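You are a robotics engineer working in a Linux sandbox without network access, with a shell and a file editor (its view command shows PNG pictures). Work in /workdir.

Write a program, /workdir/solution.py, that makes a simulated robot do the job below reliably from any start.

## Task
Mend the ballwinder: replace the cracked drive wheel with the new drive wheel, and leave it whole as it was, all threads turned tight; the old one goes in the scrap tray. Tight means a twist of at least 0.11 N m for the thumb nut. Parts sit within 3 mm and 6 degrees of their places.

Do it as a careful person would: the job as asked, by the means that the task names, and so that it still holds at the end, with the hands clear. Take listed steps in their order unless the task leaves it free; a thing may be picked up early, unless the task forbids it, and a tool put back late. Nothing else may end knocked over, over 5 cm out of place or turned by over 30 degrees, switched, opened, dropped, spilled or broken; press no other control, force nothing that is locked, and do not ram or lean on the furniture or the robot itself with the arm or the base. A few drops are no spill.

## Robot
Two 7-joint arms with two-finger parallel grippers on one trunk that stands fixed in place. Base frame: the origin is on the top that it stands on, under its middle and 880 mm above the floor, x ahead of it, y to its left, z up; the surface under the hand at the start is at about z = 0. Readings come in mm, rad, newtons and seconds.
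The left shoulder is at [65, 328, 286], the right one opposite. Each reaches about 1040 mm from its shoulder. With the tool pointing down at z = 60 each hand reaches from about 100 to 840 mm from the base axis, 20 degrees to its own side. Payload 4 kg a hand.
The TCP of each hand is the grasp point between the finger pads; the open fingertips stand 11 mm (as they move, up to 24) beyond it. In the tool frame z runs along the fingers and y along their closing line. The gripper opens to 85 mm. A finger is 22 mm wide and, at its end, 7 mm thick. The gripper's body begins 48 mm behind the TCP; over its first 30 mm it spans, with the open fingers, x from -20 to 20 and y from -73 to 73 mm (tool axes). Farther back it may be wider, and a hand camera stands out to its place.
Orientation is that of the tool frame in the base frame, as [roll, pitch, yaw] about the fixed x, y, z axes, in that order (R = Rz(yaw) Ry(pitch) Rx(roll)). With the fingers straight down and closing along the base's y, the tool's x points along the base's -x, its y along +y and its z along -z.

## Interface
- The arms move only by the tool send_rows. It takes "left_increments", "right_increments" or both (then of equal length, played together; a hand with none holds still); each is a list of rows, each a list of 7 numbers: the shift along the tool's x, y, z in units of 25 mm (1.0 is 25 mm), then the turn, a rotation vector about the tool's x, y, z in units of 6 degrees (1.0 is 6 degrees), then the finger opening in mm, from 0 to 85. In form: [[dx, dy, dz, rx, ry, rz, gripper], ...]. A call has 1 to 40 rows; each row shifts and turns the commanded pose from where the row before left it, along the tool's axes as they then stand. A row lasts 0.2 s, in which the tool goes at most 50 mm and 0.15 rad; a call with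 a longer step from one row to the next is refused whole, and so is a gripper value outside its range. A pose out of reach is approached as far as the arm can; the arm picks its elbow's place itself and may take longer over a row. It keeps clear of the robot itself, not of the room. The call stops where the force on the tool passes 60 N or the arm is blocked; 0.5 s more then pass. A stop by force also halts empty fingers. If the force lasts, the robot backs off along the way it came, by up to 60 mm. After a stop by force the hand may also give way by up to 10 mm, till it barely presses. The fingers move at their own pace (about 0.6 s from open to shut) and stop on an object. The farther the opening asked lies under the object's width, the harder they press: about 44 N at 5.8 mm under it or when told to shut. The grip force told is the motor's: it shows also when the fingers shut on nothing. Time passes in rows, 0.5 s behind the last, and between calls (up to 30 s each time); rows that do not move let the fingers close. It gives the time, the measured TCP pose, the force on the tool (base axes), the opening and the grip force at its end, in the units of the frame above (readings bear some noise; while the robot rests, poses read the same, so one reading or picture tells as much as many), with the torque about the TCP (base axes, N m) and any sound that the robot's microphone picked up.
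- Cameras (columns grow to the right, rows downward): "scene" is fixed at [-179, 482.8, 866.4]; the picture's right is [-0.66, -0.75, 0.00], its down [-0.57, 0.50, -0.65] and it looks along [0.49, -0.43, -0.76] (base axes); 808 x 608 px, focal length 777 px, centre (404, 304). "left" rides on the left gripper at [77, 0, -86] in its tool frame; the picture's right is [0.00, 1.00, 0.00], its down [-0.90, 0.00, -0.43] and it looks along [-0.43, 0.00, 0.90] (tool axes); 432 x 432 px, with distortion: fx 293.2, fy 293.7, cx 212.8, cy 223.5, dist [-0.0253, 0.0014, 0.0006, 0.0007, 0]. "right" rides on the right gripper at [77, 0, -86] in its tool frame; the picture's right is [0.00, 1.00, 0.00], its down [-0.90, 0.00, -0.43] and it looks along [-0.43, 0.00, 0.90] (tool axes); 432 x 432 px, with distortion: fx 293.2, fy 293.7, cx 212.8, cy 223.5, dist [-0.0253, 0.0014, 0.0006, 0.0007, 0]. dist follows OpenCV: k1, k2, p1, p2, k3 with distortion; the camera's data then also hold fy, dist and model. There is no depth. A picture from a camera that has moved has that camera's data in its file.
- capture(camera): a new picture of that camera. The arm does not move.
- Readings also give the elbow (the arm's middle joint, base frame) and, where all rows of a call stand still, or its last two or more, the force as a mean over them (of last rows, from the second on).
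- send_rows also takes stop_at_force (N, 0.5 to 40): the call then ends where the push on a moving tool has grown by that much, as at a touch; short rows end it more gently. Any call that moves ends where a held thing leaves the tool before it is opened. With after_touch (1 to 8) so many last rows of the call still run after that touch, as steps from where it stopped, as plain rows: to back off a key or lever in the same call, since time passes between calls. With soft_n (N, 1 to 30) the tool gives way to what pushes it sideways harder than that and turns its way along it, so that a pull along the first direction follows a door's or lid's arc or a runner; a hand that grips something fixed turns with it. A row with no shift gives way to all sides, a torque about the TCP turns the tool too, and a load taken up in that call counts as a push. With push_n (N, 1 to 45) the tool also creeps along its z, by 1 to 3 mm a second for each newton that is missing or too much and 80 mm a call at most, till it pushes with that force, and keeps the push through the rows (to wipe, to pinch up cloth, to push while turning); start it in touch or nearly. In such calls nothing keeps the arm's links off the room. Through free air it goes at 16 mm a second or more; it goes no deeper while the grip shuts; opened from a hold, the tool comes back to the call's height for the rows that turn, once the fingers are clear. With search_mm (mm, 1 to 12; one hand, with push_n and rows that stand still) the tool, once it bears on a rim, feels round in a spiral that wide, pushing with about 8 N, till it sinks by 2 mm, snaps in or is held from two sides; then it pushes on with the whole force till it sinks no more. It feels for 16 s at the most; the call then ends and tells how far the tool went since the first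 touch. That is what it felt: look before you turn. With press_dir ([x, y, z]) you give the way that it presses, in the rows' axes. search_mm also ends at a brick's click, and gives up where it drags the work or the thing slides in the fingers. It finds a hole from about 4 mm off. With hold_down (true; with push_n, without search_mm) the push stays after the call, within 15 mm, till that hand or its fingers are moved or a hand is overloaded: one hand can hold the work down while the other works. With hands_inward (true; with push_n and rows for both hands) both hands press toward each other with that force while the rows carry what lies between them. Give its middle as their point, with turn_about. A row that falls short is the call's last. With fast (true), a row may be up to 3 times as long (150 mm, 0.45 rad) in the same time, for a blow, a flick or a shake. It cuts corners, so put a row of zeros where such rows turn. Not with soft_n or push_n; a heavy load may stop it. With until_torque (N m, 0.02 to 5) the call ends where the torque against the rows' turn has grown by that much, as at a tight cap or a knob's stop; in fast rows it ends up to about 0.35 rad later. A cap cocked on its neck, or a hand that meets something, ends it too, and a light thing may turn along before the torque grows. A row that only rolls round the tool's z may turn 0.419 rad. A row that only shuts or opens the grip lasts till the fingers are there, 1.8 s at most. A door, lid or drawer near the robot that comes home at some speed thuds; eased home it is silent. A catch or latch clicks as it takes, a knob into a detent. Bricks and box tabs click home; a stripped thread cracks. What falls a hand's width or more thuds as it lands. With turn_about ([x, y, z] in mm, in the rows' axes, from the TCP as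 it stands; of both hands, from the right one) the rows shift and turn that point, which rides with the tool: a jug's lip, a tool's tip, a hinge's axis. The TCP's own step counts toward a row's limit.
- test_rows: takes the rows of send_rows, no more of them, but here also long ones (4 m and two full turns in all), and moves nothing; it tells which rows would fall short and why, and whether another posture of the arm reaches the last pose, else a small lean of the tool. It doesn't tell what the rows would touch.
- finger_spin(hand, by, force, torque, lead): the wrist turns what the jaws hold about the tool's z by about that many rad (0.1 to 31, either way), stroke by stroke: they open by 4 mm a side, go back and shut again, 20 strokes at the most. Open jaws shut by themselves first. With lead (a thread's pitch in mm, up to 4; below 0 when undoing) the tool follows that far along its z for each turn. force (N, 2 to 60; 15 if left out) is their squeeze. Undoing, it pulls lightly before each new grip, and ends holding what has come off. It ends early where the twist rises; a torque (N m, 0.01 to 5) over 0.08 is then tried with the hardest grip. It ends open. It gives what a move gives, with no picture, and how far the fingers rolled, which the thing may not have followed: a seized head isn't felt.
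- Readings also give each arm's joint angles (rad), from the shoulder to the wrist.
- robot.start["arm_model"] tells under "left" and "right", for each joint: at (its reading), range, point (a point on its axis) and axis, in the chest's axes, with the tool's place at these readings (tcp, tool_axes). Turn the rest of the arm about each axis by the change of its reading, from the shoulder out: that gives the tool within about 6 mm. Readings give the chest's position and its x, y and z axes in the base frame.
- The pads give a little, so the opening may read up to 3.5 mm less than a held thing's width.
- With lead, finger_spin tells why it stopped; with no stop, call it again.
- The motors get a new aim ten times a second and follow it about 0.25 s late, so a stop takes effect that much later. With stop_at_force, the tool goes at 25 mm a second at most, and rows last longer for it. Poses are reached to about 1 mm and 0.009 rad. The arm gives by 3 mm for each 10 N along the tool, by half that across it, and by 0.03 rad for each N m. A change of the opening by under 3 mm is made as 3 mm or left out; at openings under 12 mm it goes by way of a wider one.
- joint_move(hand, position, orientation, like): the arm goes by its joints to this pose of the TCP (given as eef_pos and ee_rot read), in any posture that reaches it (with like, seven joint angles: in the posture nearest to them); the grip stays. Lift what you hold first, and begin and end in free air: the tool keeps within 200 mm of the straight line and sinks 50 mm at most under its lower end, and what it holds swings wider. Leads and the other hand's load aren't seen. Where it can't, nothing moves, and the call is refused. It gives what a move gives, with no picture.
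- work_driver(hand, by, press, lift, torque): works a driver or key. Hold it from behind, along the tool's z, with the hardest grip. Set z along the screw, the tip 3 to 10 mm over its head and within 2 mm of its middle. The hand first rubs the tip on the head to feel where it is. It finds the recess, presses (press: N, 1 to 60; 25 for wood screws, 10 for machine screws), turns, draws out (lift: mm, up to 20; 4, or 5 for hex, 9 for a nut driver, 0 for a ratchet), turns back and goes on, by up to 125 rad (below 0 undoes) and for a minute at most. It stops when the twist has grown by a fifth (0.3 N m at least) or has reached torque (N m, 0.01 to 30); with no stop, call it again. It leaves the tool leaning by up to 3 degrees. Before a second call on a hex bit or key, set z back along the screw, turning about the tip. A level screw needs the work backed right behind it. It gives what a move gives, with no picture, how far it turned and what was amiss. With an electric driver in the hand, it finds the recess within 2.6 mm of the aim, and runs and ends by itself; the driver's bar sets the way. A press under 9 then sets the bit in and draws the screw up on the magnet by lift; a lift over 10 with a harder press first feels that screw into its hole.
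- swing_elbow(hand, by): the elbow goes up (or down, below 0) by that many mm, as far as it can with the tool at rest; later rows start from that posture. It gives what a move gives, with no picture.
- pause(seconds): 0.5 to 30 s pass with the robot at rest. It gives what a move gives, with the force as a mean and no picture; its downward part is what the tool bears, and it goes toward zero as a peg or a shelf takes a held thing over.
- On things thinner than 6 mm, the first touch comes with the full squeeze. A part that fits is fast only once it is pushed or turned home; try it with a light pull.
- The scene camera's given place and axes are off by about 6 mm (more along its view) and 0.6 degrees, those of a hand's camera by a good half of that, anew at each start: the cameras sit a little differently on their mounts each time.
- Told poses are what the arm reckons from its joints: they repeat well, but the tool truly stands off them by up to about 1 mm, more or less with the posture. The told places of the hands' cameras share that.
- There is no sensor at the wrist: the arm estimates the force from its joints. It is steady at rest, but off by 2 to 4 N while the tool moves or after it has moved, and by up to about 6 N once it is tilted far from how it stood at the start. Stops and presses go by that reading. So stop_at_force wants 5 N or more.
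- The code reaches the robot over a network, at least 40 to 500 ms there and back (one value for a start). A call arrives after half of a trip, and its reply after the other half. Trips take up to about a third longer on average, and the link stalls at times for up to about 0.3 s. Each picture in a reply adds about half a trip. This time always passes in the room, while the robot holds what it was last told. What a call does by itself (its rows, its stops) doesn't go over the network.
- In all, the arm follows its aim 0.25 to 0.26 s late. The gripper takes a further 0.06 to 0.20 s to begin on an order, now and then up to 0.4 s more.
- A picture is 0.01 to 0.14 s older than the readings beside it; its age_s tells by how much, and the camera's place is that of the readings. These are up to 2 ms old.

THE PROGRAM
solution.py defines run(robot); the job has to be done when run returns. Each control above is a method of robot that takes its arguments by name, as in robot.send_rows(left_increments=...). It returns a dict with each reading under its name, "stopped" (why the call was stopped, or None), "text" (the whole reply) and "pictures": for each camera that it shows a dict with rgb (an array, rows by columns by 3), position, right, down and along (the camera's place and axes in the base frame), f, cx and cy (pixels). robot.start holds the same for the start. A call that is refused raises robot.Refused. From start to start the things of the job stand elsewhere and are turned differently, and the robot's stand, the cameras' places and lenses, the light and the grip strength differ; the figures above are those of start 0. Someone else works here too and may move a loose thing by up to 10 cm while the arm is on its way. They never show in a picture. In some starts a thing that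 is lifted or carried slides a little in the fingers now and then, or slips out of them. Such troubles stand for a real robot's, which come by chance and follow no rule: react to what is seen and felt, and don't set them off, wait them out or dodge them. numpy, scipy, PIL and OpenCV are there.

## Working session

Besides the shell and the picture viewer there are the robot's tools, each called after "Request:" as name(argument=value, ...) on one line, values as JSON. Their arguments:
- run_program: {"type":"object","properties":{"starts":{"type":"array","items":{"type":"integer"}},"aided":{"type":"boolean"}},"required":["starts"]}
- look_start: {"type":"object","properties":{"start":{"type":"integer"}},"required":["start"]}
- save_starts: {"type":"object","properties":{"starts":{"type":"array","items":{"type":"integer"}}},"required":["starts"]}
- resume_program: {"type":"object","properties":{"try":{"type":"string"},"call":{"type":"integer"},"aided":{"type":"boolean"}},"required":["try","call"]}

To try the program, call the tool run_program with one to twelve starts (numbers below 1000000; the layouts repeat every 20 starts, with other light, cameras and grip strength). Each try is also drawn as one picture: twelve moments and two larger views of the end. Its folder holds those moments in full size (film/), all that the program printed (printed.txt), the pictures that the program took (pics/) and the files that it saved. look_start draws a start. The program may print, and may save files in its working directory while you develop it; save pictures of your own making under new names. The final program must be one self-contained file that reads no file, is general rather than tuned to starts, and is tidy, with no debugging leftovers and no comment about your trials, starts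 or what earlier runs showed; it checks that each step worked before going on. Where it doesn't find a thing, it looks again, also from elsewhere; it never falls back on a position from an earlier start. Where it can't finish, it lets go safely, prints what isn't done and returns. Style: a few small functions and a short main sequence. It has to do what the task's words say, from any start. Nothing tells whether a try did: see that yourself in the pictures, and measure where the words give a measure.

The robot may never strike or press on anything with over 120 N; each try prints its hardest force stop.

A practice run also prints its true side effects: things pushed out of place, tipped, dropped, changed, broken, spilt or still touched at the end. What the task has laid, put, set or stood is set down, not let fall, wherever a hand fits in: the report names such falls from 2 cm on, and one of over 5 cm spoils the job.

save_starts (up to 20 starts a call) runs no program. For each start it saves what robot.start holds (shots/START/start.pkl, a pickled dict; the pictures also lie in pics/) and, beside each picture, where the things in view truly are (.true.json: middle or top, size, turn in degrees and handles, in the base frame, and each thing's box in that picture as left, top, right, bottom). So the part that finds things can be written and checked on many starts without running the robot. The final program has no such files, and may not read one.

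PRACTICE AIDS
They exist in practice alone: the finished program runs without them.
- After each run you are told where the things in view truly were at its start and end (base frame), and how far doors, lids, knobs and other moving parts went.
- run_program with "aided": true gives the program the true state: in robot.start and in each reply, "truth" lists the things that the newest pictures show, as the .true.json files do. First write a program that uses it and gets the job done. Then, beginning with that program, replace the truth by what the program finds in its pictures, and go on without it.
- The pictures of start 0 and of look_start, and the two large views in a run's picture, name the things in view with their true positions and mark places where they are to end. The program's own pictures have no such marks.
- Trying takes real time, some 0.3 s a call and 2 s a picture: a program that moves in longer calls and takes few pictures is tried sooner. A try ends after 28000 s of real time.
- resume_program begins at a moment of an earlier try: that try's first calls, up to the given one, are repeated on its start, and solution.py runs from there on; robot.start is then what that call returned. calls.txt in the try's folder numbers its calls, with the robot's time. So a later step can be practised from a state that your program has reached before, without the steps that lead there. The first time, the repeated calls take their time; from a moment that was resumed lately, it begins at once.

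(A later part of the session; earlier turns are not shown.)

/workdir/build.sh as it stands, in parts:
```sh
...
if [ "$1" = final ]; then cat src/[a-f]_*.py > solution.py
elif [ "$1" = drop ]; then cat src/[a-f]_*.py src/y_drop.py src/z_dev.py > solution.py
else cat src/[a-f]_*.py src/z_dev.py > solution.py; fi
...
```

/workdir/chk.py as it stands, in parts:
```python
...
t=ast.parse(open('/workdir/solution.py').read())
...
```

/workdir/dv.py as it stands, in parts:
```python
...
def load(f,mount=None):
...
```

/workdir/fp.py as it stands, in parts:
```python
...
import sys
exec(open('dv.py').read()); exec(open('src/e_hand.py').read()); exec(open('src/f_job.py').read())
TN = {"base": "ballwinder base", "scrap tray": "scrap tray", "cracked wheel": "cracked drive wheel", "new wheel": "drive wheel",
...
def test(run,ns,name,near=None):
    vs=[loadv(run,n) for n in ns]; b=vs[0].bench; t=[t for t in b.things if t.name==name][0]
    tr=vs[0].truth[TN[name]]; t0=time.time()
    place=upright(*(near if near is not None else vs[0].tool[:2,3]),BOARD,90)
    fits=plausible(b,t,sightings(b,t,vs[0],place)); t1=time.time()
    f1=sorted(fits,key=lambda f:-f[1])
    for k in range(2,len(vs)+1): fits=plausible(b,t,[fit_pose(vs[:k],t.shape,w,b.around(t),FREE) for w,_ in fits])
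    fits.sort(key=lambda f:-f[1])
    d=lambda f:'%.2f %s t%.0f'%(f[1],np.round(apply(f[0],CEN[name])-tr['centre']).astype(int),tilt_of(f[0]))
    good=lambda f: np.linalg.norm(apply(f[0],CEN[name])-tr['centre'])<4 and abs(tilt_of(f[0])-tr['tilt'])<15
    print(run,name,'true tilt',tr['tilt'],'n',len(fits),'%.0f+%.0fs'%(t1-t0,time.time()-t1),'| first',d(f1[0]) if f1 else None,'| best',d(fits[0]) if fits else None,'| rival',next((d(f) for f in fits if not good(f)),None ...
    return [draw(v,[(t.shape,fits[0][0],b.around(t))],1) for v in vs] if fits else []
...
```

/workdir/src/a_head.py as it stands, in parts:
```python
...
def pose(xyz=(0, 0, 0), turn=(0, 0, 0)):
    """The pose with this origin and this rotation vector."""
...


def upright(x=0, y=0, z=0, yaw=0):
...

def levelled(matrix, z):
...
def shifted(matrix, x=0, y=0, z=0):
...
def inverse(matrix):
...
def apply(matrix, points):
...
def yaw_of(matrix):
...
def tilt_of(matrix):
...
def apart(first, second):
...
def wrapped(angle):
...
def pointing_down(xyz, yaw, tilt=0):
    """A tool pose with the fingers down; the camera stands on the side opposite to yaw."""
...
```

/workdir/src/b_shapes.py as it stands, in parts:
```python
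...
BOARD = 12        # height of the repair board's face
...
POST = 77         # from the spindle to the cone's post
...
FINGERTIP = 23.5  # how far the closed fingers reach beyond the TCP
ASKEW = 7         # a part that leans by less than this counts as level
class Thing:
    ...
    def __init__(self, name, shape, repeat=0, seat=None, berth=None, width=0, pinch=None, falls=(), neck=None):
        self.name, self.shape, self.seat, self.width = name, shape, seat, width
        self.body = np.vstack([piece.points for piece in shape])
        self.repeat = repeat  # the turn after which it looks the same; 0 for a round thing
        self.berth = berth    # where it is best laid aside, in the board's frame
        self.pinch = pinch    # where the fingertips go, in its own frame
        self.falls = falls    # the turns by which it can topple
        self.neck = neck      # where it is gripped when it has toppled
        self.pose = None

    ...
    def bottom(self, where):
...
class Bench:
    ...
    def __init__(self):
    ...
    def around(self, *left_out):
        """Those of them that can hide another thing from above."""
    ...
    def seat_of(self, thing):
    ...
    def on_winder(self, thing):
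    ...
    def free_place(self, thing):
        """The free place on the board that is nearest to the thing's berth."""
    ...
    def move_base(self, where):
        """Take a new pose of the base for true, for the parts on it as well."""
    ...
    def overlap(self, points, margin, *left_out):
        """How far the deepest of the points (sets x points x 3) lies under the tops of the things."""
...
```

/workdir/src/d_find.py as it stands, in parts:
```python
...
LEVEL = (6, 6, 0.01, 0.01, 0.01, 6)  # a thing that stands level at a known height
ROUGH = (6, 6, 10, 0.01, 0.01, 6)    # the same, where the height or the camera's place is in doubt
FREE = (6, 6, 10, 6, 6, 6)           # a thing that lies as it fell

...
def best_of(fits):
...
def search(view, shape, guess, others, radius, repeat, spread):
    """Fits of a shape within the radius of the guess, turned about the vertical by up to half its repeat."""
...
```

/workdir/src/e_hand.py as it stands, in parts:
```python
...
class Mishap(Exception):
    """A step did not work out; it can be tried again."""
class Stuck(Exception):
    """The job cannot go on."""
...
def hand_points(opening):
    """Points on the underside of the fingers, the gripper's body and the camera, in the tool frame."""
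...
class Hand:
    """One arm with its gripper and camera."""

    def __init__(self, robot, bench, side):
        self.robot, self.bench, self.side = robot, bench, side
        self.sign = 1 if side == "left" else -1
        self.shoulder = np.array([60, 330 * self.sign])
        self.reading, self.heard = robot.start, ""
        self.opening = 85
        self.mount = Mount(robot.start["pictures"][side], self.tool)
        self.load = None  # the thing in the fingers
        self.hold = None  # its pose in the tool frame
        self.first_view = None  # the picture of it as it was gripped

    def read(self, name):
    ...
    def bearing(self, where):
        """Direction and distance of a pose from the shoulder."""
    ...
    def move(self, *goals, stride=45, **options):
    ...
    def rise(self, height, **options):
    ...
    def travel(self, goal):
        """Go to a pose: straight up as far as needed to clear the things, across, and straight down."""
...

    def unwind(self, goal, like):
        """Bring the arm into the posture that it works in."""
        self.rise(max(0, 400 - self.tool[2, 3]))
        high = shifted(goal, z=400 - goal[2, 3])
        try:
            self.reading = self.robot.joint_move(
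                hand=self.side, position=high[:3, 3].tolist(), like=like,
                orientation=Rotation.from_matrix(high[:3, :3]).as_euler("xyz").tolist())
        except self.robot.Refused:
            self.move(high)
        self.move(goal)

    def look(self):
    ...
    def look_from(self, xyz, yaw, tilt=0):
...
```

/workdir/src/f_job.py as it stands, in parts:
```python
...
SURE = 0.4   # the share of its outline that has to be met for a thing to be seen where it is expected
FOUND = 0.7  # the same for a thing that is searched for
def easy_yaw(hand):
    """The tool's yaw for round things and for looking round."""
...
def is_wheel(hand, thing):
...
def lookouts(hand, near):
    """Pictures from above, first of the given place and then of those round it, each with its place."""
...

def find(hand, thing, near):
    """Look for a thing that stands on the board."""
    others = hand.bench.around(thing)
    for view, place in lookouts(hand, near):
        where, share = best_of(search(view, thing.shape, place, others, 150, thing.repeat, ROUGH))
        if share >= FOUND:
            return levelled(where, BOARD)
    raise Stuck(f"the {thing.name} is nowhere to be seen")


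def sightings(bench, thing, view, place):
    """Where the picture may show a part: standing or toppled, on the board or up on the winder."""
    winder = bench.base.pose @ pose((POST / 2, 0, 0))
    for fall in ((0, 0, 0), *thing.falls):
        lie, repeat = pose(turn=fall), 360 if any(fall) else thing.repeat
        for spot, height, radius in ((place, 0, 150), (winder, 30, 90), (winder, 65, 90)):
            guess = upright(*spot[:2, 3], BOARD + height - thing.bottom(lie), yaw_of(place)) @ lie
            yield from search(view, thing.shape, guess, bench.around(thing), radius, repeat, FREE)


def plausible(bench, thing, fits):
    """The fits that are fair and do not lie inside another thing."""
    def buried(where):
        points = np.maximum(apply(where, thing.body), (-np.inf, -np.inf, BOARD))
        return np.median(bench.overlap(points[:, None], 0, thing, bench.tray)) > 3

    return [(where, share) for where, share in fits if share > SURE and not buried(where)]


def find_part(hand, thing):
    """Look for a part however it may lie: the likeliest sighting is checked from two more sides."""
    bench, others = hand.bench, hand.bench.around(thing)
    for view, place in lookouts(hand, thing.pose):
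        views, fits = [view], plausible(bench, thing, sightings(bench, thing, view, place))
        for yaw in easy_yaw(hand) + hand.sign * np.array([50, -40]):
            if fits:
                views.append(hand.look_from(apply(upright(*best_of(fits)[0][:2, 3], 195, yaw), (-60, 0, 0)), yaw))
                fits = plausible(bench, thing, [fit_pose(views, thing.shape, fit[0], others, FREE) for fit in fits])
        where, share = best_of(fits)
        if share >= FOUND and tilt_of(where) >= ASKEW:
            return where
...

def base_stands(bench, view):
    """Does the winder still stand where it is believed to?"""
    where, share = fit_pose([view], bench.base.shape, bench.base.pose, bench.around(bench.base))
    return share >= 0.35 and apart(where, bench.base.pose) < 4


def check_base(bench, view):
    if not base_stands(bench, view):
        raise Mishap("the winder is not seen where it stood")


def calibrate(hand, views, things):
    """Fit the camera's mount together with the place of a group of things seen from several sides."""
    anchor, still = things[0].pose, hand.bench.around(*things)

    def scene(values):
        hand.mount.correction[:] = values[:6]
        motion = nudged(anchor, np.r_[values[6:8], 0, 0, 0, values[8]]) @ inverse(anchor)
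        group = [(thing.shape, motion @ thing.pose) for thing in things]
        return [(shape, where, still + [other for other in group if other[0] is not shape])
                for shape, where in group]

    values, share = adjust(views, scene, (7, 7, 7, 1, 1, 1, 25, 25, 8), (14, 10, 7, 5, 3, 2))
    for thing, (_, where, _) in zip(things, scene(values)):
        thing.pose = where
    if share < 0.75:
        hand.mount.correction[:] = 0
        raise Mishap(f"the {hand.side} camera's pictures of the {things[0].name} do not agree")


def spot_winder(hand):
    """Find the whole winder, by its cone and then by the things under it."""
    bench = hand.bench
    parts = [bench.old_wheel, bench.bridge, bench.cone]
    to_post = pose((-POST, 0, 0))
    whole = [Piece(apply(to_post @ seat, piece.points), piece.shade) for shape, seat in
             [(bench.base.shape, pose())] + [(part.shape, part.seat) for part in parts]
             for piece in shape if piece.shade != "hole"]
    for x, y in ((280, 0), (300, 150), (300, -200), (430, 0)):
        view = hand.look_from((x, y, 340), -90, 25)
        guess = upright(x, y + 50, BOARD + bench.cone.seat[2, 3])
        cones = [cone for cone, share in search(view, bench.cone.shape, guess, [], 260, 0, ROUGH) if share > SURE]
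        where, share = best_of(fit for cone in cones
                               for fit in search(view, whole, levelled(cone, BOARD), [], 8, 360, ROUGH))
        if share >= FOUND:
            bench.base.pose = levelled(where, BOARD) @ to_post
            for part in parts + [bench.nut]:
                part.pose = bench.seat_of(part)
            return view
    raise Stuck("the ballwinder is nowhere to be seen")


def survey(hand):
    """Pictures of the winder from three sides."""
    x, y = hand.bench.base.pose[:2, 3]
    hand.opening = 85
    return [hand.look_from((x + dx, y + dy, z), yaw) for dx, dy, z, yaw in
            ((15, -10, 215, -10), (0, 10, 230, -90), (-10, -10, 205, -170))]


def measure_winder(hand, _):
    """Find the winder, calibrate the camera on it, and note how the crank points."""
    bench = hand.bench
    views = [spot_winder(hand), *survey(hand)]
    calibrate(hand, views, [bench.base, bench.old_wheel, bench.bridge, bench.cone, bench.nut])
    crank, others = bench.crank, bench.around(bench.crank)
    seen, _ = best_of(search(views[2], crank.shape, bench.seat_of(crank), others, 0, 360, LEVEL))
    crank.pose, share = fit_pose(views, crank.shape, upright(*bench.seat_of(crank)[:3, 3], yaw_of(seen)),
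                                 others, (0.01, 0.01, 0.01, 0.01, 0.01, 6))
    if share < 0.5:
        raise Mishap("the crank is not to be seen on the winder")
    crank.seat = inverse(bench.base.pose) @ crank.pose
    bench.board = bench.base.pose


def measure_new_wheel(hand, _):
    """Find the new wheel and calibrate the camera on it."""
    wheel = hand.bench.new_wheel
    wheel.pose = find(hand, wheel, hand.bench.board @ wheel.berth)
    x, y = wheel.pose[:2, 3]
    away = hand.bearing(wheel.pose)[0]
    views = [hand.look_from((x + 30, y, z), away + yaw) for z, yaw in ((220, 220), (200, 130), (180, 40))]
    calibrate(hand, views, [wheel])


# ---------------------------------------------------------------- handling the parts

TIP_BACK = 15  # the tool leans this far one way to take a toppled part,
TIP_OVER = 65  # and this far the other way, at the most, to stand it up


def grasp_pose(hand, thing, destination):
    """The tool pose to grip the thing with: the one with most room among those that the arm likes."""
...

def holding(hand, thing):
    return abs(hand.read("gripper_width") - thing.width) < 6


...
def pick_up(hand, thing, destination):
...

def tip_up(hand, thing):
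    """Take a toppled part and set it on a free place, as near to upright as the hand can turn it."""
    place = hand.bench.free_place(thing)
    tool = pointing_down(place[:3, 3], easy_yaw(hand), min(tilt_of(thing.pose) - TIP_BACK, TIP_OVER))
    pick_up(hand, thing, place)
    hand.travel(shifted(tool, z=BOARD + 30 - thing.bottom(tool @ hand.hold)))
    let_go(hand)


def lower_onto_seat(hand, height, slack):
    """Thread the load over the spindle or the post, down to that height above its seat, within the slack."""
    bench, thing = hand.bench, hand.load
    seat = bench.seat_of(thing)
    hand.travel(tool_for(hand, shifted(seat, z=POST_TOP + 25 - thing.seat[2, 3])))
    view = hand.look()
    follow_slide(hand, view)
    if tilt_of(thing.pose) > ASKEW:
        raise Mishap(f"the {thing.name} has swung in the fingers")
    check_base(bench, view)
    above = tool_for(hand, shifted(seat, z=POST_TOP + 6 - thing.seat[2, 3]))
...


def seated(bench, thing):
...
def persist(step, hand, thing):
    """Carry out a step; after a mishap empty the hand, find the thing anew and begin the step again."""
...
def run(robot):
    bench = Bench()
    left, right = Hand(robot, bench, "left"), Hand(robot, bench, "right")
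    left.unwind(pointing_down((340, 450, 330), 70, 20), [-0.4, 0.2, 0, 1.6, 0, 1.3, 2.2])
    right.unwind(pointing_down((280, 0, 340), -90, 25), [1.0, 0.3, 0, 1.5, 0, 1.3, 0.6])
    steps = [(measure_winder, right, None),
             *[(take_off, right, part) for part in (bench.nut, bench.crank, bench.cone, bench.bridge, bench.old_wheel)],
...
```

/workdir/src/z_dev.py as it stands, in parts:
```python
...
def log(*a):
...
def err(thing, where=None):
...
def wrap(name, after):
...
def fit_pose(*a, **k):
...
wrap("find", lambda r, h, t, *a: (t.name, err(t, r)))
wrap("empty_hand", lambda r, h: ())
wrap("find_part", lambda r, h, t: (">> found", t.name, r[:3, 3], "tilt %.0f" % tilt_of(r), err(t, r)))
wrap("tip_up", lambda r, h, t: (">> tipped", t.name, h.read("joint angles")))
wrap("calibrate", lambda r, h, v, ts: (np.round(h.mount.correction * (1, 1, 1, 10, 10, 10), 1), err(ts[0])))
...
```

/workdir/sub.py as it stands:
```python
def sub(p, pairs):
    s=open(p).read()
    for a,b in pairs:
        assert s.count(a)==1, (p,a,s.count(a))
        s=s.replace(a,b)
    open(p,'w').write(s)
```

```bash
cd /workdir && python3 - <<'E'
from sub import sub
sub('src/b_shapes.py',[
('''        self.body = np.vstack([piece.points for piece in shape])''','''        self.body = np.vstack([piece.points for piece in shape if piece.shade != "hole"])'''),
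])
sub('src/d_find.py',[('FREE = (6, 6, 10, 6, 6, 6)  ','FREE = (6, 6, 10, 3, 3, 6)  ')])
sub('src/e_hand.py',[
('''    def __init__(self, robot, bench, side):
        self.robot, self.bench, self.side = robot, bench, side
''','''    def __init__(self, robot, bench, side, home, posture):
        self.robot, self.bench, self.side = robot, bench, side
        self.home, self.posture = home, posture  # a tool pose in free air, and about the joint angles there
'''),
('''    def unwind(self, goal, like):
        """Bring the arm into the posture that it works in."""
        self.rise(max(0, 400 - self.tool[2, 3]))
        high = shifted(goal, z=400 - goal[2, 3])
        try:
            self.reading = self.robot.joint_move(
                hand=self.side, position=high[:3, 3].tolist(), like=like,
                orientation=Rotation.from_matrix(high[:3, :3]).as_euler("xyz").tolist())
        except self.robot.Refused:
            self.move(high)
        self.move(goal)
''','''    def unwind(self):
        """Bring the arm into the posture that it works in."""
        self.rise(max(0, 400 - self.tool[2, 3]))
        high = shifted(self.home, z=400 - self.home[2, 3])
        try:
            self.reading = self.robot.joint_move(
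                hand=self.side, position=high[:3, 3].tolist(), like=self.posture,
                orientation=Rotation.from_matrix(high[:3, :3]).as_euler("xyz").tolist())
        except self.robot.Refused:
            self.move(high)
        self.move(self.home)
''')])
s=open('src/f_job.py').read()
a=s.index('def find(hand'); b=s.index('def base_stands(')
s=s[:a]+'''def find(hand, thing, near):
    """Look for a thing that stands on the board."""
    for view, place in lookouts(hand, near):
        others = [(hand.load.shape, hand.load.pose)] if hand.load else []
        where, share = best_of(search(view, thing.shape, place, others, 150, thing.repeat, ROUGH))
        if share >= FOUND:
            return levelled(where, BOARD)
    raise Stuck(f"the {thing.name} is nowhere to be seen")


def sightings(bench, thing, view, place):
    """Where the picture may show a part: standing or toppled, on the board or up on the winder."""
    winder = bench.base.pose @ pose((POST / 2, 0, 0))
    for fall in ((0, 0, 0), *thing.falls):
        lie, repeat = pose(turn=fall), 360 if any(fall) else thing.repeat
        for spot, height, radius in ((place, 0, 150), (winder, 30, 90), (winder, 65, 90)):
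            guess = upright(*spot[:2, 3], BOARD + height - thing.bottom(lie), yaw_of(place)) @ lie
            yield from search(view, thing.shape, guess, bench.around(thing), radius, repeat, FREE)


def likeliest(bench, thing, fits):
    """The best few fits that lie in no other thing; one that is upright or rests on the board comes first."""
    def buried(where):
        points = np.maximum(apply(where, thing.body), (-np.inf, -np.inf, BOARD))
        return np.percentile(bench.overlap(points[:, None], 0, thing, bench.tray), 70) > 3

    def doubt(fit):
        return min(abs(thing.bottom(fit[0]) - BOARD), 5) / 50 + (tilt_of(fit[0]) > 45) / 25 - fit[1]

    return sorted((fit for fit in fits if fit[1] > SURE and not buried(fit[0])), key=doubt)[:20]


def find_part(hand, thing):
    """Look for a part however it may lie; a sighting is checked from two more sides."""
    bench, others = hand.bench, hand.bench.around(thing)
    for view, place in lookouts(hand, thing.pose):
        views, fits = [view], likeliest(bench, thing, sightings(bench, thing, view, place))
        for yaw in easy_yaw(hand) + hand.sign * np.array([50, -40]):
            if fits:
                views.append(hand.look_from(apply(upright(*fits[0][0][:2, 3], 195, yaw), (-60, 0, 0)), yaw))
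                fits = likeliest(bench, thing, [fit_pose(views, thing.shape, fit[0], others, FREE) for fit in fits])
        if fits and fits[0][1] >= FOUND:
            where, _ = fit_pose(views, thing.shape, fits[0][0], others, FREE)
            if tilt_of(where) >= ASKEW:
                return where
            where, _ = fit_pose(views, thing.shape, levelled(where, where[2, 3]), others, ROUGH)
            return levelled(where, BOARD if abs(where[2, 3] - BOARD) < 2.5 else where[2, 3])
    raise Stuck(f"the {thing.name} is nowhere to be seen")


'''+s[b:]
a=s.index('def base_stands('); b=s.index('def calibrate(')
s=s[:a]+'''def check_base(bench, view):
    where, share = fit_pose([view], bench.base.shape, bench.base.pose, bench.around(bench.base))
    if share < 0.35 or apart(where, bench.base.pose) > 4:
        raise Mishap("the winder is not seen where it stood")


'''+s[b:]
a=s.index('def survey('); b=s.index('def measure_new_wheel(')
s=s[:a]+'''def survey(hand):
    """Pictures of the winder from three sides."""
    x, y = hand.bench.base.pose[:2, 3]
    hand.opening = 85
    return [hand.look_from((x + dx, y + dy * hand.sign, z), yaw * hand.sign) for dx, dy, z, yaw in
            ((15, 10, 215, 10), (0, -10, 230, 90), (-10, 10, 205, 170))]


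def measure_crank(bench, views):
    """See which way the crank points on its seat."""
    crank, seat, others = bench.crank, bench.seat_of(bench.crank), bench.around(bench.crank)
    seen, _ = best_of(search(views[-2], crank.shape, seat, others, 0, 360, LEVEL))
    where, share = fit_pose(views, crank.shape, upright(*seat[:3, 3], yaw_of(seen)), others, (0.01,) * 5 + (6,))
    if share < SURE:
        raise Mishap("the crank is not to be seen on the winder")
    crank.pose = where


def measure_winder(hand, _):
    """Find the winder, calibrate the camera on it, and note how the crank points."""
    bench = hand.bench
    views = [spot_winder(hand), *survey(hand)]
    calibrate(hand, views, [bench.base, bench.old_wheel, bench.bridge, bench.cone, bench.nut])
    measure_crank(bench, views)
    bench.crank.seat = inverse(bench.base.pose) @ bench.crank.pose
    bench.board = bench.base.pose


def measure_again(hand, stray):
    """See whether the winder or its crank has been moved, while the stray part may be anywhere."""
    bench, base = hand.bench, hand.bench.base
    views = survey(hand)
    where, share = fit_pose(views, base.shape, base.pose, bench.around(base, stray))
    if share < 0.6:
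        bench.move_base(find(hand, base, base.pose))
        raise Mishap("the winder had been moved")
    if apart(where, base.pose) > 1.5:
        bench.move_base(where)
    if stray is bench.nut:
        measure_crank(bench, views)


'''+s[b:]
a=s.index('TIP_BACK = 15'); b=s.index('def holding(')
s=s[:a]+'''def grasps_from_above(hand, thing, destination):
    """Tool poses for a standing part. A wheel near the shoulder is taken with the wrist leaning away."""
    tilt = 0
    if thing.repeat:
        yaws = yaw_of(thing.pose) + np.arange(0, 360, thing.repeat)
        yaws = sorted(yaws, key=lambda yaw: abs(wrapped(yaw - easy_yaw(hand))))[:1]
    elif is_wheel(hand, thing):
        nearest = min(hand.bearing(thing.pose)[1], hand.bearing(destination)[1])
        tilt = np.clip((275 - nearest) / 4, 0, 28)
        yaws = hand.bearing(thing.pose)[0] + hand.sign * np.array([45, 25, 65])
    else:
        yaws = easy_yaw(hand) + np.array([0, -25, 25, -50, 50, -75, 75, 100])
    pinch = np.add(thing.pinch, (0, 0, 11 * np.sin(np.radians(tilt))))
    return [thing.pose @ pointing_down(pinch, yaw - yaw_of(thing.pose), tilt) @ pose((0, 0, -FINGERTIP))
            for yaw in yaws]


def grasps_from_the_side(hand, thing):
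    """Tool poses for a toppled part, leaning toward its top as far as the wrist has room by the shoulder."""
    x, y, z = apply(thing.pose, thing.neck)
    pinch = x, y, max(z - 8, thing.bottom(thing.pose) + 4.5)
    foot = np.degrees(np.arctan2(-thing.pose[1, 2], -thing.pose[0, 2]))
    tools = [pointing_down(pinch, foot, tilt) @ pose((-6, 0, -FINGERTIP)) for tilt in (-30, -15, 0)]
    return [tool for tool in tools[:-1] if hand.bearing(tool @ pose((0, 0, -310)))[1] > 260] + tools[-1:]


def grasp_pose(hand, thing, destination):
    """The tool pose to grip a part with: the first that has room, or else the one with most."""
    tools = grasps_from_the_side(hand, thing) if thing.toppled else grasps_from_above(hand, thing, destination)
    body = hand_points(thing.width + 14)
    overlaps = hand.bench.overlap(np.array([apply(tool, body) for tool in tools]), 4, thing)
    return tools[int(np.argmin(np.maximum(overlaps, 0)))]


'''+s[b:]
a=s.index('def tip_up('); b=s.index('def lower_onto_seat(')
s=s[:a]+'''def tip_up(hand, thing):
    """Take a toppled part and set it down where the bridge is laid aside, so near upright that it stands up."""
    place = hand.bench.free_place(hand.bench.bridge)
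    pick_up(hand, thing, place)
    tool = pointing_down(place[:3, 3], easy_yaw(hand), min(180 - tilt_of(hand.hold), 45))
    hand.travel(shifted(tool, z=BOARD + 30 - thing.bottom(tool @ hand.hold)))
    let_go(hand)
    hand.unwind()


'''+s[b:]
open('src/f_job.py','w').write(s)
sub('src/f_job.py',[
('''    bench = hand.bench
    where = find(hand, bench.base, bench.base.pose)
    if apart(where, bench.base.pose) > 4:
        bench.move_base(where)
    thing.pose = find_part(hand, thing)''','''    measure_again(hand, thing)
    thing.pose = find_part(hand, thing)'''),
('''    bench = hand.bench
    pick_up(hand, nut, bench.seat_of(nut))''','''    bench = hand.bench
    if not bench.on_winder(nut) and not seated(bench, bench.crank):
        persist(mount, hand, bench.crank)
    pick_up(hand, nut, bench.seat_of(nut))'''),
('''    left, right = Hand(robot, bench, "left"), Hand(robot, bench, "right")
    left.unwind(pointing_down((340, 450, 330), 70, 20), [-0.4, 0.2, 0, 1.6, 0, 1.3, 2.2])
    right.unwind(pointing_down((280, 0, 340), -90, 25), [1.0, 0.3, 0, 1.5, 0, 1.3, 0.6])
''','''    left = Hand(robot, bench, "left", pointing_down((340, 450, 330), 70, 20), [-0.4, 0.2, 0, 1.6, 0, 1.3, 2.2])
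    right = Hand(robot, bench, "right", pointing_down((280, 0, 340), -90, 25), [1.0, 0.3, 0, 1.5, 0, 1.3, 0.6])
    left.unwind()
    right.unwind()
'''),
])
sub('src/z_dev.py',[('''wrap("empty_hand", lambda r, h: ())''','''wrap("empty_hand", lambda r, h: ())
wrap("measure_again", lambda r, h, t: (">> base", err(h.bench.base), "crank", err(h.bench.crank)))'''),
('''wrap("tip_up", lambda r, h, t: (">> tipped", t.name, h.read("joint angles")))''','''_let_go = let_go
def let_go(h):
    if h.load and holding(h, h.load): log("   >> let go", h.load.name, "tilt %.0f" % tilt_of(h.load.pose), h.read("joint angles"), h.read("elbow"))
    _let_go(h)''')])
sub('fp.py',[('fits=plausible(b,t,sightings','fits=likeliest(b,t,sightings'),('fits=plausible(b,t,[','fits=likeliest(b,t,['),('    f1=sorted(fits,key=lambda f:-f[1])','    f1=fits'),('    fits.sort(key=lambda f:-f[1])\n','    if fits: fits[0]=fit_pose(vs,t.shape,fits[0][0],b.around(t),FREE)\n')])
E
./build.sh drop; python3 chk.py
cat > fp3.py <<'E'
exec(open('fp.py').read().split('if __name__')[0])
cases=[('023_start123',(24,25,27),'bridge'),('023_start120',(14,17,18),'bridge'),('024_start123',(55,56,57),'new wheel'),('024_start123',(38,39,40),'cracked wheel'),('024_start123',(24,25,26),'bridge'),('024_start123',(70,71,72),'new wheel'),
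 ('024_start120',(14,15,16),'crank'),('024_start121',(19,20,21),'cone'),('024_start122',(60,61,62),'cone')]+[('024_start120',(n-2,n-1,n),'thumb nut') for n in (72,80,96,88,104,109)]+[('023_start122',(8,9),'thumb nut')]
for c in cases[int(sys.argv[1])::2]: test(*c)
E
(OMP_NUM_THREADS=1 python3 fp3.py 0 > my/a.txt 2>&1 &  OMP_NUM_THREADS=1 python3 fp3.py 1 > my/b.txt 2>&1; wait); cat my/a.txt my/b.txt
```

```text
1281 solution.py
undefined set()
unused []
023_start123 bridge true tilt 13 n 6 20+1s | first 0.76 [ 0 -1 -3] t9 | best 0.82 [ 0 -1  0] t14 | rival 0.50 [  1 -24   0] t5
024_start123 new wheel true tilt 24 n 2 1+0s | first 0.59 [ 4 -3 15] t3 | best 0.81 [ 3 -1 10] t12 | rival 0.81 [ 3 -1 10] t12
024_start123 bridge true tilt 0 n 7 13+2s | first 0.78 [ 0 -2 -5] t1 | best 0.79 [ 0  0 -1] t1 | rival 0.54 [  0 -13  -1] t3
024_start120 crank true tilt 91 n 10 60+2s | first 0.92 [ 0 -2 -2] t90 | best 0.91 [ 0  0 -1] t93 | rival 0.45 [10 10 -3] t85
024_start122 cone true tilt 0 n 3 24+1s | first 1.00 [ 2 -1  2] t0 | best 0.96 [1 0 0] t1 | rival None
024_start120 thumb nut true tilt 62 n 19 56+3s | first 1.00 [ 1 -2 -5] t62 | best 1.00 [ 1 -1 -1] t60 | rival 0.94 [ 2  3 -5] t0
024_start120 thumb nut true tilt 0 n 19 53+3s | first 1.00 [ 2 -1  1] t0 | best 0.99 [1 0 0] t1 | rival 0.96 [ 2  0 13] t178
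024_start120 thumb nut true tilt 0 n 19 49+4s | first 1.00 [3 0 1] t0 | best 0.99 [2 1 1] t3 | rival 0.96 [ 1 -4  4] t58
023_start120 bridge true tilt 0 n 4 16+1s | first 0.85 [1 2 9] t1 | best 0.93 [1 0 2] t5 | rival None
024_start123 cracked wheel true tilt 0 n 1 1+0s | first 0.66 [  5  -8 -26] t2 | best 0.99 [0 0 0] t0 | rival None
024_start123 new wheel true tilt 0 n 2 1+1s | first 1.00 [ 0 -1  1] t0 | best 1.00 [0 0 1] t0 | rival None
024_start121 cone true tilt 101 n 6 19+1s | first 1.00 [-1  0  3] t103 | best 0.92 [0 0 2] t102 | rival None
024_start120 thumb nut true tilt 180 n 20 60+4s | first 1.00 [ 1 -4 -3] t63 | best 0.89 [ 1 -1  1] t177 | rival 0.91 [  1  -1 -12] t1
024_start120 thumb nut true tilt 90 n 19 56+4s | first 1.00 [ 2 -1  1] t90 | best 0.97 [ 1 -1 -1] t90 | rival 0.78 [-2 -4  0] t64
024_start120 thumb nut true tilt 0 n 19 58+3s | first 1.00 [3 0 0] t0 | best 0.96 [3 1 0] t2 | rival 0.94 [ 3  1 14] t177
023_start122 thumb nut true tilt 0 n 19 47+1s | first 0.88 [-1 -3 -9] t0 | best 0.88 [-1 -2 -9] t1 | rival 0.88 [-1 -2 -9] t1
```

```bash
cd /workdir && ls && cat build.sh && wc -l src/*.py && cat lg.sh
```

```text
G.pkl
G1.pkl
M.pkl
M1.pkl
M2.pkl
__pycache__
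alt.py
build.sh
chk.py
dv.py
ex1.py
ex2.py
ex3.py
ex4.py
ex5.py
ex6.py
ex7.py
ex8.py
fp.py
fp2.py
fp3.py
geo.py
geo2.py
geo3.py
geo4.py
lg.sh
lib0.py
locked_021.py
mc1.py
mont.py
my
pics
pm.py
runs
sf.py
shots
sl.py
solution.py
src
src_018
src_022
st.py
start0
sub.py
summ.py
sw.py
t1.py
t2.py
t3.py
t4.py
t5.py
t6.py
#!/bin/bash
cd /workdir
if [ "$1" = final ]; then cat src/[a-f]_*.py > solution.py
elif [ "$1" = drop ]; then cat src/[a-f]_*.py src/y_drop.py src/z_dev.py > solution.py
else cat src/[a-f]_*.py src/z_dev.py > solution.py; fi
python3 -m py_compile solution.py && wc -l solution.py
   77 src/a_head.py
  150 src/b_shapes.py
  180 src/c_vision.py
   60 src/d_find.py
  139 src/e_hand.py
  554 src/f_job.py
   33 src/y_drop.py
   88 src/z_dev.py
 1281 total
#!/bin/bash
for d in /workdir/runs/$1_start*; do echo; echo == ${d##*/};  grep -E ">>|!!|send|screw|SLID" $d/log.txt | grep -v -E "heard: (pop|snap)|new wheel is in" | sed 's/; the commanded pose is now the measured one//; s/stopped in row/r/g; s/the torque grew by the amount asked/TQ/; s/ (right hand)//; s/     send \[\]//; s/ None$//; s/] r [0-9].*the tool/]/' | cut -c1-170| awk '/TQ/{printf "%s:%s ", $1,$3; next} /screw_down/{print "depth",$4; next} {print}' | head -${2:-16}; done
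```

```bash
cd /workdir && cat src/a_head.py src/b_shapes.py src/c_vision.py
```

```text
"""Mend the ballwinder: strip it, scrap the cracked wheel, fit the new one, build it up again.

Lengths are in mm and angles in degrees. A pose is a 4 x 4 matrix. A part's own frame has its
origin at the foot of the bore that goes over the spindle or the post, and its z along that bore.
"""
import copy
from collections import namedtuple

import cv2
import numpy as np
from scipy.spatial.transform import Rotation


# ---------------------------------------------------------------- poses

def pose(xyz=(0, 0, 0), turn=(0, 0, 0)):
    """The pose with this origin and this rotation vector."""
    matrix = np.eye(4)
    matrix[:3, :3] = cv2.Rodrigues(np.radians(np.array(turn, float)))[0]
    matrix[:3, 3] = xyz
    return matrix


def upright(x=0, y=0, z=0, yaw=0):
    return pose((x, y, z), (0, 0, yaw))


def levelled(matrix, z):
    return upright(*matrix[:2, 3], z, yaw_of(matrix))


def nudged(matrix, step):
    """The pose shifted by step[:3] and turned by step[3:] about its origin, in the outer axes."""
    result = matrix.copy()
    result[:3, :3] = pose(turn=step[3:])[:3, :3] @ matrix[:3, :3]
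    result[:3, 3] += step[:3]
    return result


def shifted(matrix, x=0, y=0, z=0):
    return pose((x, y, z)) @ matrix


def inverse(matrix):
    return np.linalg.inv(matrix)


def apply(matrix, points):
    return np.asarray(points, float) @ matrix[:3, :3].T + matrix[:3, 3]


def yaw_of(matrix):
    return np.degrees(np.arctan2(matrix[1, 0], matrix[0, 0]))


def tilt_of(matrix):
    return np.degrees(np.arccos(np.clip(matrix[2, 2], -1, 1)))


def turn_between(first, second):
    """The rotation vector, in the first pose's axes, that leads to the second."""
    return Rotation.from_matrix(first[:3, :3].T @ second[:3, :3]).as_rotvec(degrees=True)


def apart(first, second):
    return np.linalg.norm(first[:2, 3] - second[:2, 3])


def wrapped(angle):
    return (angle + 180) % 360 - 180


def pointing_down(xyz, yaw, tilt=0):
    """A tool pose with the fingers down; the camera stands on the side opposite to yaw."""
    return upright(*xyz, yaw) @ pose(turn=(0, 180 + tilt, 0))


# ---------------------------------------------------------------- shapes

Piece = namedtuple("Piece", "points shade")  # a convex solid, and the shade that it stands out in


def lathe(*profile, x=0, y=0):
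    """Points round an upright axis, from (radius, height) pairs."""
    rings = []
    for radius, z in profile:
        angle = np.linspace(0, 2 * np.pi, 64 if radius > 20 else 32, endpoint=False)
        rings.append(np.c_[x + radius * np.cos(angle), y + radius * np.sin(angle), 0 * angle + z])
    return np.vstack(rings)


def slab(first, last, z0, z1):
    """Points round a plate along x. Each end is given as (x, half width, radius of its corners)."""
    points = np.vstack([lathe((corner, 0), x=x + inward * corner, y=side * (half - corner))
                        for (x, half, corner), inward in ((first, 1), (last, -1)) for side in (-1, 1)])
    rim = points[cv2.convexHull(points[:, :2].astype(np.float32), returnPoints=False).ravel(), :2]
    return np.vstack([np.c_[rim, np.full(len(rim), z)] for z in (z0, z1)])


BOARD = 12        # height of the repair board's face
TRAY_FLOOR = 4    # above the board
POST = 77         # from the spindle to the cone's post
POST_TOP = 88     # height of both above the board
PITCH = 1.0       # of the spindle's thread
FINGERTIP = 23.5  # how far the closed fingers reach beyond the TCP
ASKEW = 7         # a part that leans by less than this counts as level


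class Thing:
    """A thing of the job: its shape, how it is gripped, its seat on the base, and where it is now."""

    def __init__(self, name, shape, repeat=0, seat=None, berth=None, width=0, pinch=None, falls=(), neck=None):
        self.name, self.shape, self.seat, self.width = name, shape, seat, width
        self.body = np.vstack([piece.points for piece in shape if piece.shade != "hole"])
        self.repeat = repeat  # the turn after which it looks the same; 0 for a round thing
        self.berth = berth    # where it is best laid aside, in the board's frame
        self.pinch = pinch    # where the fingertips go, in its own frame
        self.falls = falls    # the turns by which it can topple
        self.neck = neck      # where it is gripped when it has toppled
        self.pose = None

    @property
    def toppled(self):
        return tilt_of(self.pose) > 45

    @property
    def clearance(self):
        """How far the hand rises from its grip to be clear of the thing and to have a good view of it."""
        return max(55, self.body[:, 2].max() - self.pinch[2] + 15)

    def bottom(self, where):
        return apply(where, self.body)[:, 2].min()


def wheel(name):
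    return Thing(name, [Piece(lathe((59.1, 11.9)), "light"), Piece(lathe((5.3, 26)), "hole"),
                        Piece(lathe((65, 0), (65, 11)), None), Piece(lathe((15, 0), (15, 26)), None)],
                 seat=upright(z=26), pinch=(0, 0, 14.5), width=29.3, berth=upright(280, -60))


class Bench:
    """All the things of the job."""

    def __init__(self):
        self.base = Thing("base", [
            Piece(slab((-80, 72, 22), (150, 72, 22), 5.5, 18), "green"),
            Piece(lathe((5, 20), (5, 75), (3, POST_TOP)), None),
            Piece(lathe((12, 20), (12, 52), x=POST), None),
            Piece(lathe((5, 52), (5, POST_TOP), x=POST), None),
            Piece(lathe((13, 20), (13, 119), x=130, y=50), None)], repeat=180)
        self.tray = Thing("scrap tray", [
            Piece(np.vstack([slab((-86, 86, 10), (86, 86, 10), 0, 1),
                             slab((-90, 90, 12), (90, 90, 12), 23, 26)]), "red")], repeat=90)
        self.old_wheel, self.new_wheel = wheel("cracked wheel"), wheel("new wheel")
        self.bridge = Thing("bridge", [
            Piece(slab((-56.2, 15.8, 14.5), (56.4, 15.8, 9.5), 0, 10), "green"),
            Piece(lathe((5.3, 10), x=-POST / 2), "hole"), Piece(lathe((5.3, 10), x=POST / 2), "hole")],
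            repeat=180, seat=upright(POST / 2, 0, 52), pinch=(0, 0, 2), width=32, berth=upright(90, -145))
        self.cone = Thing("cone", [
            Piece(lathe((29.3, 1.6), (29.3, 4.3)), "red"),
            Piece(lathe((15.8, 10), (12.6, 84.7), (8.9, 90)), "red")],
            seat=upright(POST, 0, 62), pinch=(0, 0, 42), width=29.2, berth=upright(-148, -145),
            falls=[(0, 101, 0)], neck=(0, 0, 42))
        self.crank = Thing("crank", [
            Piece(slab((-12.1, 11.4, 6), (45.6, 8.1, 6.5), 0, 12), "dark"),
            Piece(lathe((5.2, 12), (8.2, 41.7), (6.6, 50), x=37.2), "yellow"),
            Piece(lathe((5.3, 11.7)), "hole")],
            repeat=360, seat=upright(z=62), pinch=(23, 0, 3), width=20.3, berth=upright(0, -145, 0, 180),
            falls=[(90, 0, 0), (-90, 0, 0)], neck=(37.2, 0, 37))
        self.nut = Thing("thumb nut", [
            Piece(lathe((14, 14), (14, 22.9)), "yellow"),
            Piece(lathe((7, 0), (7, 14)), "yellow")],
            seat=upright(z=75), pinch=(0, 0, 11), width=28, berth=upright(-83, -145),
            falls=[(0, 63, 0), (0, 90, 0), (0, 180, 0)], neck=(0, 0, 18.5))
        self.things = [self.base, self.tray, self.old_wheel, self.new_wheel,
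                       self.bridge, self.cone, self.crank, self.nut]
        self.board = None  # the winder's first pose, which the free places on the board are reckoned from

    def known(self, *left_out):
        """The shapes and poses of the things whose place is known."""
        return [(thing.shape, thing.pose) for thing in self.things
                if thing.pose is not None and thing not in left_out]

    def around(self, *left_out):
        """Those of them that can hide another thing from above."""
        return self.known(self.tray, *left_out)

    def seat_of(self, thing):
        return self.base.pose @ thing.seat

    def on_winder(self, thing):
        if thing.seat is None or thing.pose is None:
            return False
        return apart(thing.pose, self.seat_of(thing)) < 6 and tilt_of(thing.pose) < ASKEW

    def laid_aside(self, thing):
        """Does it stand on the board, or, the cracked wheel, in the tray?"""
        if thing is self.old_wheel:
            return self.tray.pose is not None and apart(thing.pose, self.tray.pose) < 30
        return thing.pose[2, 3] < BOARD + 1

    def free_place(self, thing):
        """The free place on the board that is nearest to the thing's berth."""
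        steps = sorted(((x, y, 0) for x in range(-150, 151, 15) for y in (0, 25)), key=np.linalg.norm)
        places = [self.board @ shifted(thing.berth, *step) for step in steps]
        overlaps = self.overlap(np.array([apply(place, thing.body) for place in places]), 14, thing)
        return places[int(np.argmin(np.maximum(overlaps, 1)))]

    def move_base(self, where):
        """Take a new pose of the base for true, for the parts on it as well."""
        motion = where @ inverse(self.base.pose)
        for thing in [thing for thing in self.things if self.on_winder(thing)] + [self.base]:
            thing.pose = motion @ thing.pose

    def overlap(self, points, margin, *left_out):
        """How far the deepest of the points (sets x points x 3) lies under the tops of the things."""
        cell, corner = 2, np.array([-100, -800])
        tops = np.full((800, 450), BOARD, np.float32)
        solids = [apply(where, piece.points) for shape, where in self.known(*left_out) for piece in shape]
        for solid in sorted(solids, key=lambda solid: solid[:, 2].max()):
            cells = np.round((solid[:, :2] - corner) / cell).astype(np.int32)
            cv2.fillConvexPoly(tops, cv2.convexHull(cells), float(solid[:, 2].max()))
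        tops = cv2.dilate(tops, cv2.getStructuringElement(cv2.MORPH_ELLIPSE, (margin + 1, margin + 1)))
        cells = np.clip(np.round((points[..., :2] - corner) / cell).astype(int), 0, (449, 799))
        return np.max(tops[cells[..., 1], cells[..., 0]] - points[..., 2], axis=-1)


# ---------------------------------------------------------------- seeing

EDGE_FLOOR = {"red": 0.008, "green": 0.003, "yellow": 0.006, "light": 0.06, "dark": 0.03, "hole": 0.04}
Outline = namedtuple("Outline", "points normals shades")


def finger_solids(opening):
    """The fingers and their links as convex solids in the tool frame."""
    half, tip = opening / 2, np.interp(opening, (30, 50, 70, 85), (FINGERTIP, 22, 17, 11))
    finger = [(11, half - 0.5, tip), (11, half + 8, tip), (11, half - 0.5, tip - 39),
              (10, half + 18, tip - 12), (14, half + 24, tip - 39)]
    link = [(15, half + 3, tip - 36), (15, half + 30, tip - 32), (21, half / 2 + 3, -48), (21, 78, -48)]
    return [np.array([(front * x, side * y, z) for x, y, z in section for front in (-1, 1)])
            for section in (finger, link) for side in (-1, 1)]


class Mount:
    """Where a hand's camera sits in the tool frame: as told, and a correction in the camera's axes."""

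    def __init__(self, picture, tool):
        camera = pose(picture["position"])
        axes = np.column_stack([picture[key] for key in ("right", "down", "along")])
        camera[:3, :3] = Rotation.from_matrix(axes).as_matrix()
        self.told, self.correction = inverse(tool) @ camera, np.zeros(6)

    def pose(self):
        return self.told @ pose(self.correction[:3], self.correction[3:])


class View:
    """One picture of a hand's camera, with the pose of the tool and the opening of its fingers."""

    def __init__(self, picture, tool, opening, mount):
        self.tool, self.opening, self.mount = tool, opening, mount
        self.focal = np.array([picture["f"], picture.get("fy", picture["f"])])
        self.centre = np.array([picture["cx"], picture["cy"]])
        self.distortion = picture.get("dist", np.zeros(5))
        rgb = cv2.GaussianBlur(np.asarray(picture["rgb"], np.float32), (0, 0), 0.7)
        self.size = np.array(rgb.shape[1::-1])
        red, green, blue = rgb.transpose(2, 0, 1)
        total = red + green + blue + 40
        light = total / cv2.GaussianBlur(total, (0, 0), 8)
        self.shades = {"red": (red - green) / total, "green": (green - np.maximum(red, blue)) / total,
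                       "yellow": (np.minimum(red, green) - blue) / total,
                       "light": light, "dark": -light, "hole": -light}
        steps = np.sqrt(np.abs(cv2.Sobel(np.log(cv2.GaussianBlur(rgb, (0, 0), 0.7) + 15), -1, 0, 1)).sum(axis=2))
        self.shades["crease"] = steps - cv2.blur(steps, (1, 13))

    def project(self, points):
        local = apply(inverse(self.tool @ self.mount.pose()), points)
        flat = np.clip(local[..., :2] / np.maximum(local[..., 2:], 1), -2.5, 2.5)
        x, y = flat[..., 0], flat[..., 1]
        k1, k2, p1, p2 = self.distortion[:4]
        r2 = x * x + y * y
        bent = flat * (1 + k1 * r2 + k2 * r2 * r2)[..., None]
        bent[..., 0] += 2 * p1 * x * y + p2 * (r2 + 2 * x * x)
        bent[..., 1] += 2 * p2 * x * y + p1 * (r2 + 2 * y * y)
        return bent * self.focal + self.centre

    def sample(self, shade, pixels):
        flat = pixels.astype(np.float32).reshape(len(pixels), -1, 2)
        values = cv2.remap(self.shades[shade], flat, None, cv2.INTER_LINEAR, borderMode=cv2.BORDER_REPLICATE)
        return values.reshape(pixels.shape[:-1])

    def clear(self, pixels):
        """Which pixels lie in the picture and beside the gripper."""
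        free = np.all((pixels > 4) & (pixels < self.size - (5, 26)), axis=-1)
        for solid in finger_solids(self.opening):
            free &= ~covered(pixels, self.project(apply(self.tool, solid)), 3)
        return free


def hull_of(pixels):
    """A convex outline: the indices of its corners, and the sides and outward normals from them on."""
    order = cv2.convexHull(pixels.astype(np.float32), returnPoints=False).ravel()
    sides = np.roll(pixels[order], -1, axis=0) - pixels[order]
    lengths = np.linalg.norm(sides, axis=1) + 1e-9
    return order, lengths, sides[:, ::-1] * (1, -1) / lengths[:, None]


def covered(pixels, corners, margin):
    order, _, normals = hull_of(corners)
    within = pixels @ normals.T < np.sum(corners[order] * normals, axis=1) + margin
    return within.all(axis=-1) & (len(order) > 2)


def likeness(first, second, shape, hold):
    """How well the creases across a thing in the fingers agree in two pictures: near 0 if it has slid."""
    pixels = np.mgrid[0:first.size[0]:2, 0:first.size[1]].reshape(2, -1).T
    inside = [covered(pixels, first.project(apply(first.tool @ hold, piece.points)), 2) for piece in shape]
    pixels = pixels[np.any(inside, axis=0)]
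    columns, rows = pixels[first.clear(pixels)].T
    return np.corrcoef(first.shades["crease"][rows, columns], second.shades["crease"][rows, columns])[0, 1]


def outline(view, shape, where, others=(), spacing=4):
    """Points on the visible silhouette of a shape (in its frame), with their normals in the picture."""
    solids = [apply(where, piece.points) for piece in shape]
    around = [apply(place, piece.points) for other, place in others for piece in other]
    drawn = [view.project(solid) for solid in solids + around]
    points, normals, shades = [], [], []
    for index, piece in enumerate(shape):
        if not piece.shade or (piece.shade == "hole" and tilt_of(where) > 45):
            continue
        order, lengths, outward = hull_of(drawn[index])
        ends = np.cumsum(lengths)
        stops = np.arange(0, ends[-1], spacing)
        side = np.searchsorted(ends, stops)
        share = (1 - (ends[side] - stops) / lengths[side])[:, None]
        rim = piece.points[order[side]] * (1 - share) + piece.points[np.roll(order, -1)[side]] * share
        world = apply(where, rim)
        pixels = view.project(world)
        seen = view.clear(pixels)
        for number, solid in enumerate(solids + around):
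            same_shade = number < len(shape) and shape[number].shade == piece.shade
            if number != index:
                in_front = same_shade | (solid[:, 2].max() > world[:, 2] + 3)
                seen &= ~(in_front & covered(pixels, drawn[number], 0 if same_shade else 2))
        points.append(rim[seen])
        normals.append(outward[side][seen])
        shades += [piece.shade] * int(seen.sum())
    return Outline(np.vstack(points), np.vstack(normals), np.array(shades, str))


def edges_near(view, line, where, reach):
    """For each outline point the pixel of the best edge within reach, and a weight (0: no edge)."""
    pixels = view.project(apply(where, line.points))
    steps = np.arange(-reach - 1.5, reach + 1.6, 0.5)
    offsets, weights = np.zeros(len(pixels)), np.zeros(len(pixels))
    for shade in set(line.shades):
        chosen = line.shades == shade
        normals = line.normals[chosen][:, None]
        across = pixels[chosen][:, None] + steps[:, None] * normals
        profile = np.mean([view.sample(shade, across + k * normals[..., ::-1] * (1, -1))
                           for k in (-1.5, 0, 1.5)], axis=0)
        fall = (profile[:, :-4] - profile[:, 4:]) / 2 / EDGE_FLOOR[shade]
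        left, middle, right = fall[:, :-2], fall[:, 1:-1], fall[:, 2:]
        peaks = np.where((middle >= left) & (middle > right) & (middle > 1), middle, 0)
        best = np.argmax(peaks * np.exp(-(steps[3:-3] / reach) ** 2), axis=1)
        row = np.arange(len(best))
        a, b, c = left[row, best], middle[row, best], right[row, best]
        offsets[chosen] = steps[3:-3][best] + 0.25 * (a - c) / np.minimum(a - 2 * b + c, -1e-6)
        weights[chosen] = np.minimum(peaks[row, best] / 3, 1)
    return pixels + np.where(weights > 0, offsets, 0)[:, None] * line.normals, weights


def adjust(views, scene, spread, reaches):
    """Find the values for which scene(values), a list of (shape, pose, hiders), fits the views.

    The values are expected to be 0 within spread. Returns them and the share of the outlines met.
    """
    spread = np.asarray(spread, float)
    values = np.zeros(len(spread))
    for reach in reaches:
        sights = []
        for number, (shape, where, others) in enumerate(scene(values)):
            for view in views:
                line = outline(view, shape, where, others)
                if len(line.points):
                    sights.append((number, view, line, *edges_near(view, line, where, reach)))
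        if sum(len(sight[3]) for sight in sights) < 12:
            return values, 0.0

        def misfit(trial):
            things = scene(trial)
            return np.concatenate([np.sum((view.project(apply(things[number][1], line.points)) - found)
                                          * line.normals, axis=1) for number, view, line, found, _ in sights])

        strength = np.concatenate([sight[4] for sight in sights])
        error = misfit(values)
        slopes = np.column_stack([(misfit(values + 0.01 * axis) - error) / 0.01 for axis in np.eye(len(values))])
        step = np.zeros(len(values))
        for width in np.geomspace(reach, max(reach / 4, 0.8), 5):
            weights = strength / (1 + ((error + slopes @ step) / width) ** 2) ** 2
            normal = slopes.T @ (slopes * weights[:, None]) + np.diag(spread ** -2)
            step = -np.linalg.solve(normal, slopes.T @ (weights * error) + values / spread ** 2)
        values = values + step
    return values, float(np.mean((strength > 0) & (np.abs(misfit(values)) < 1.5)))
```

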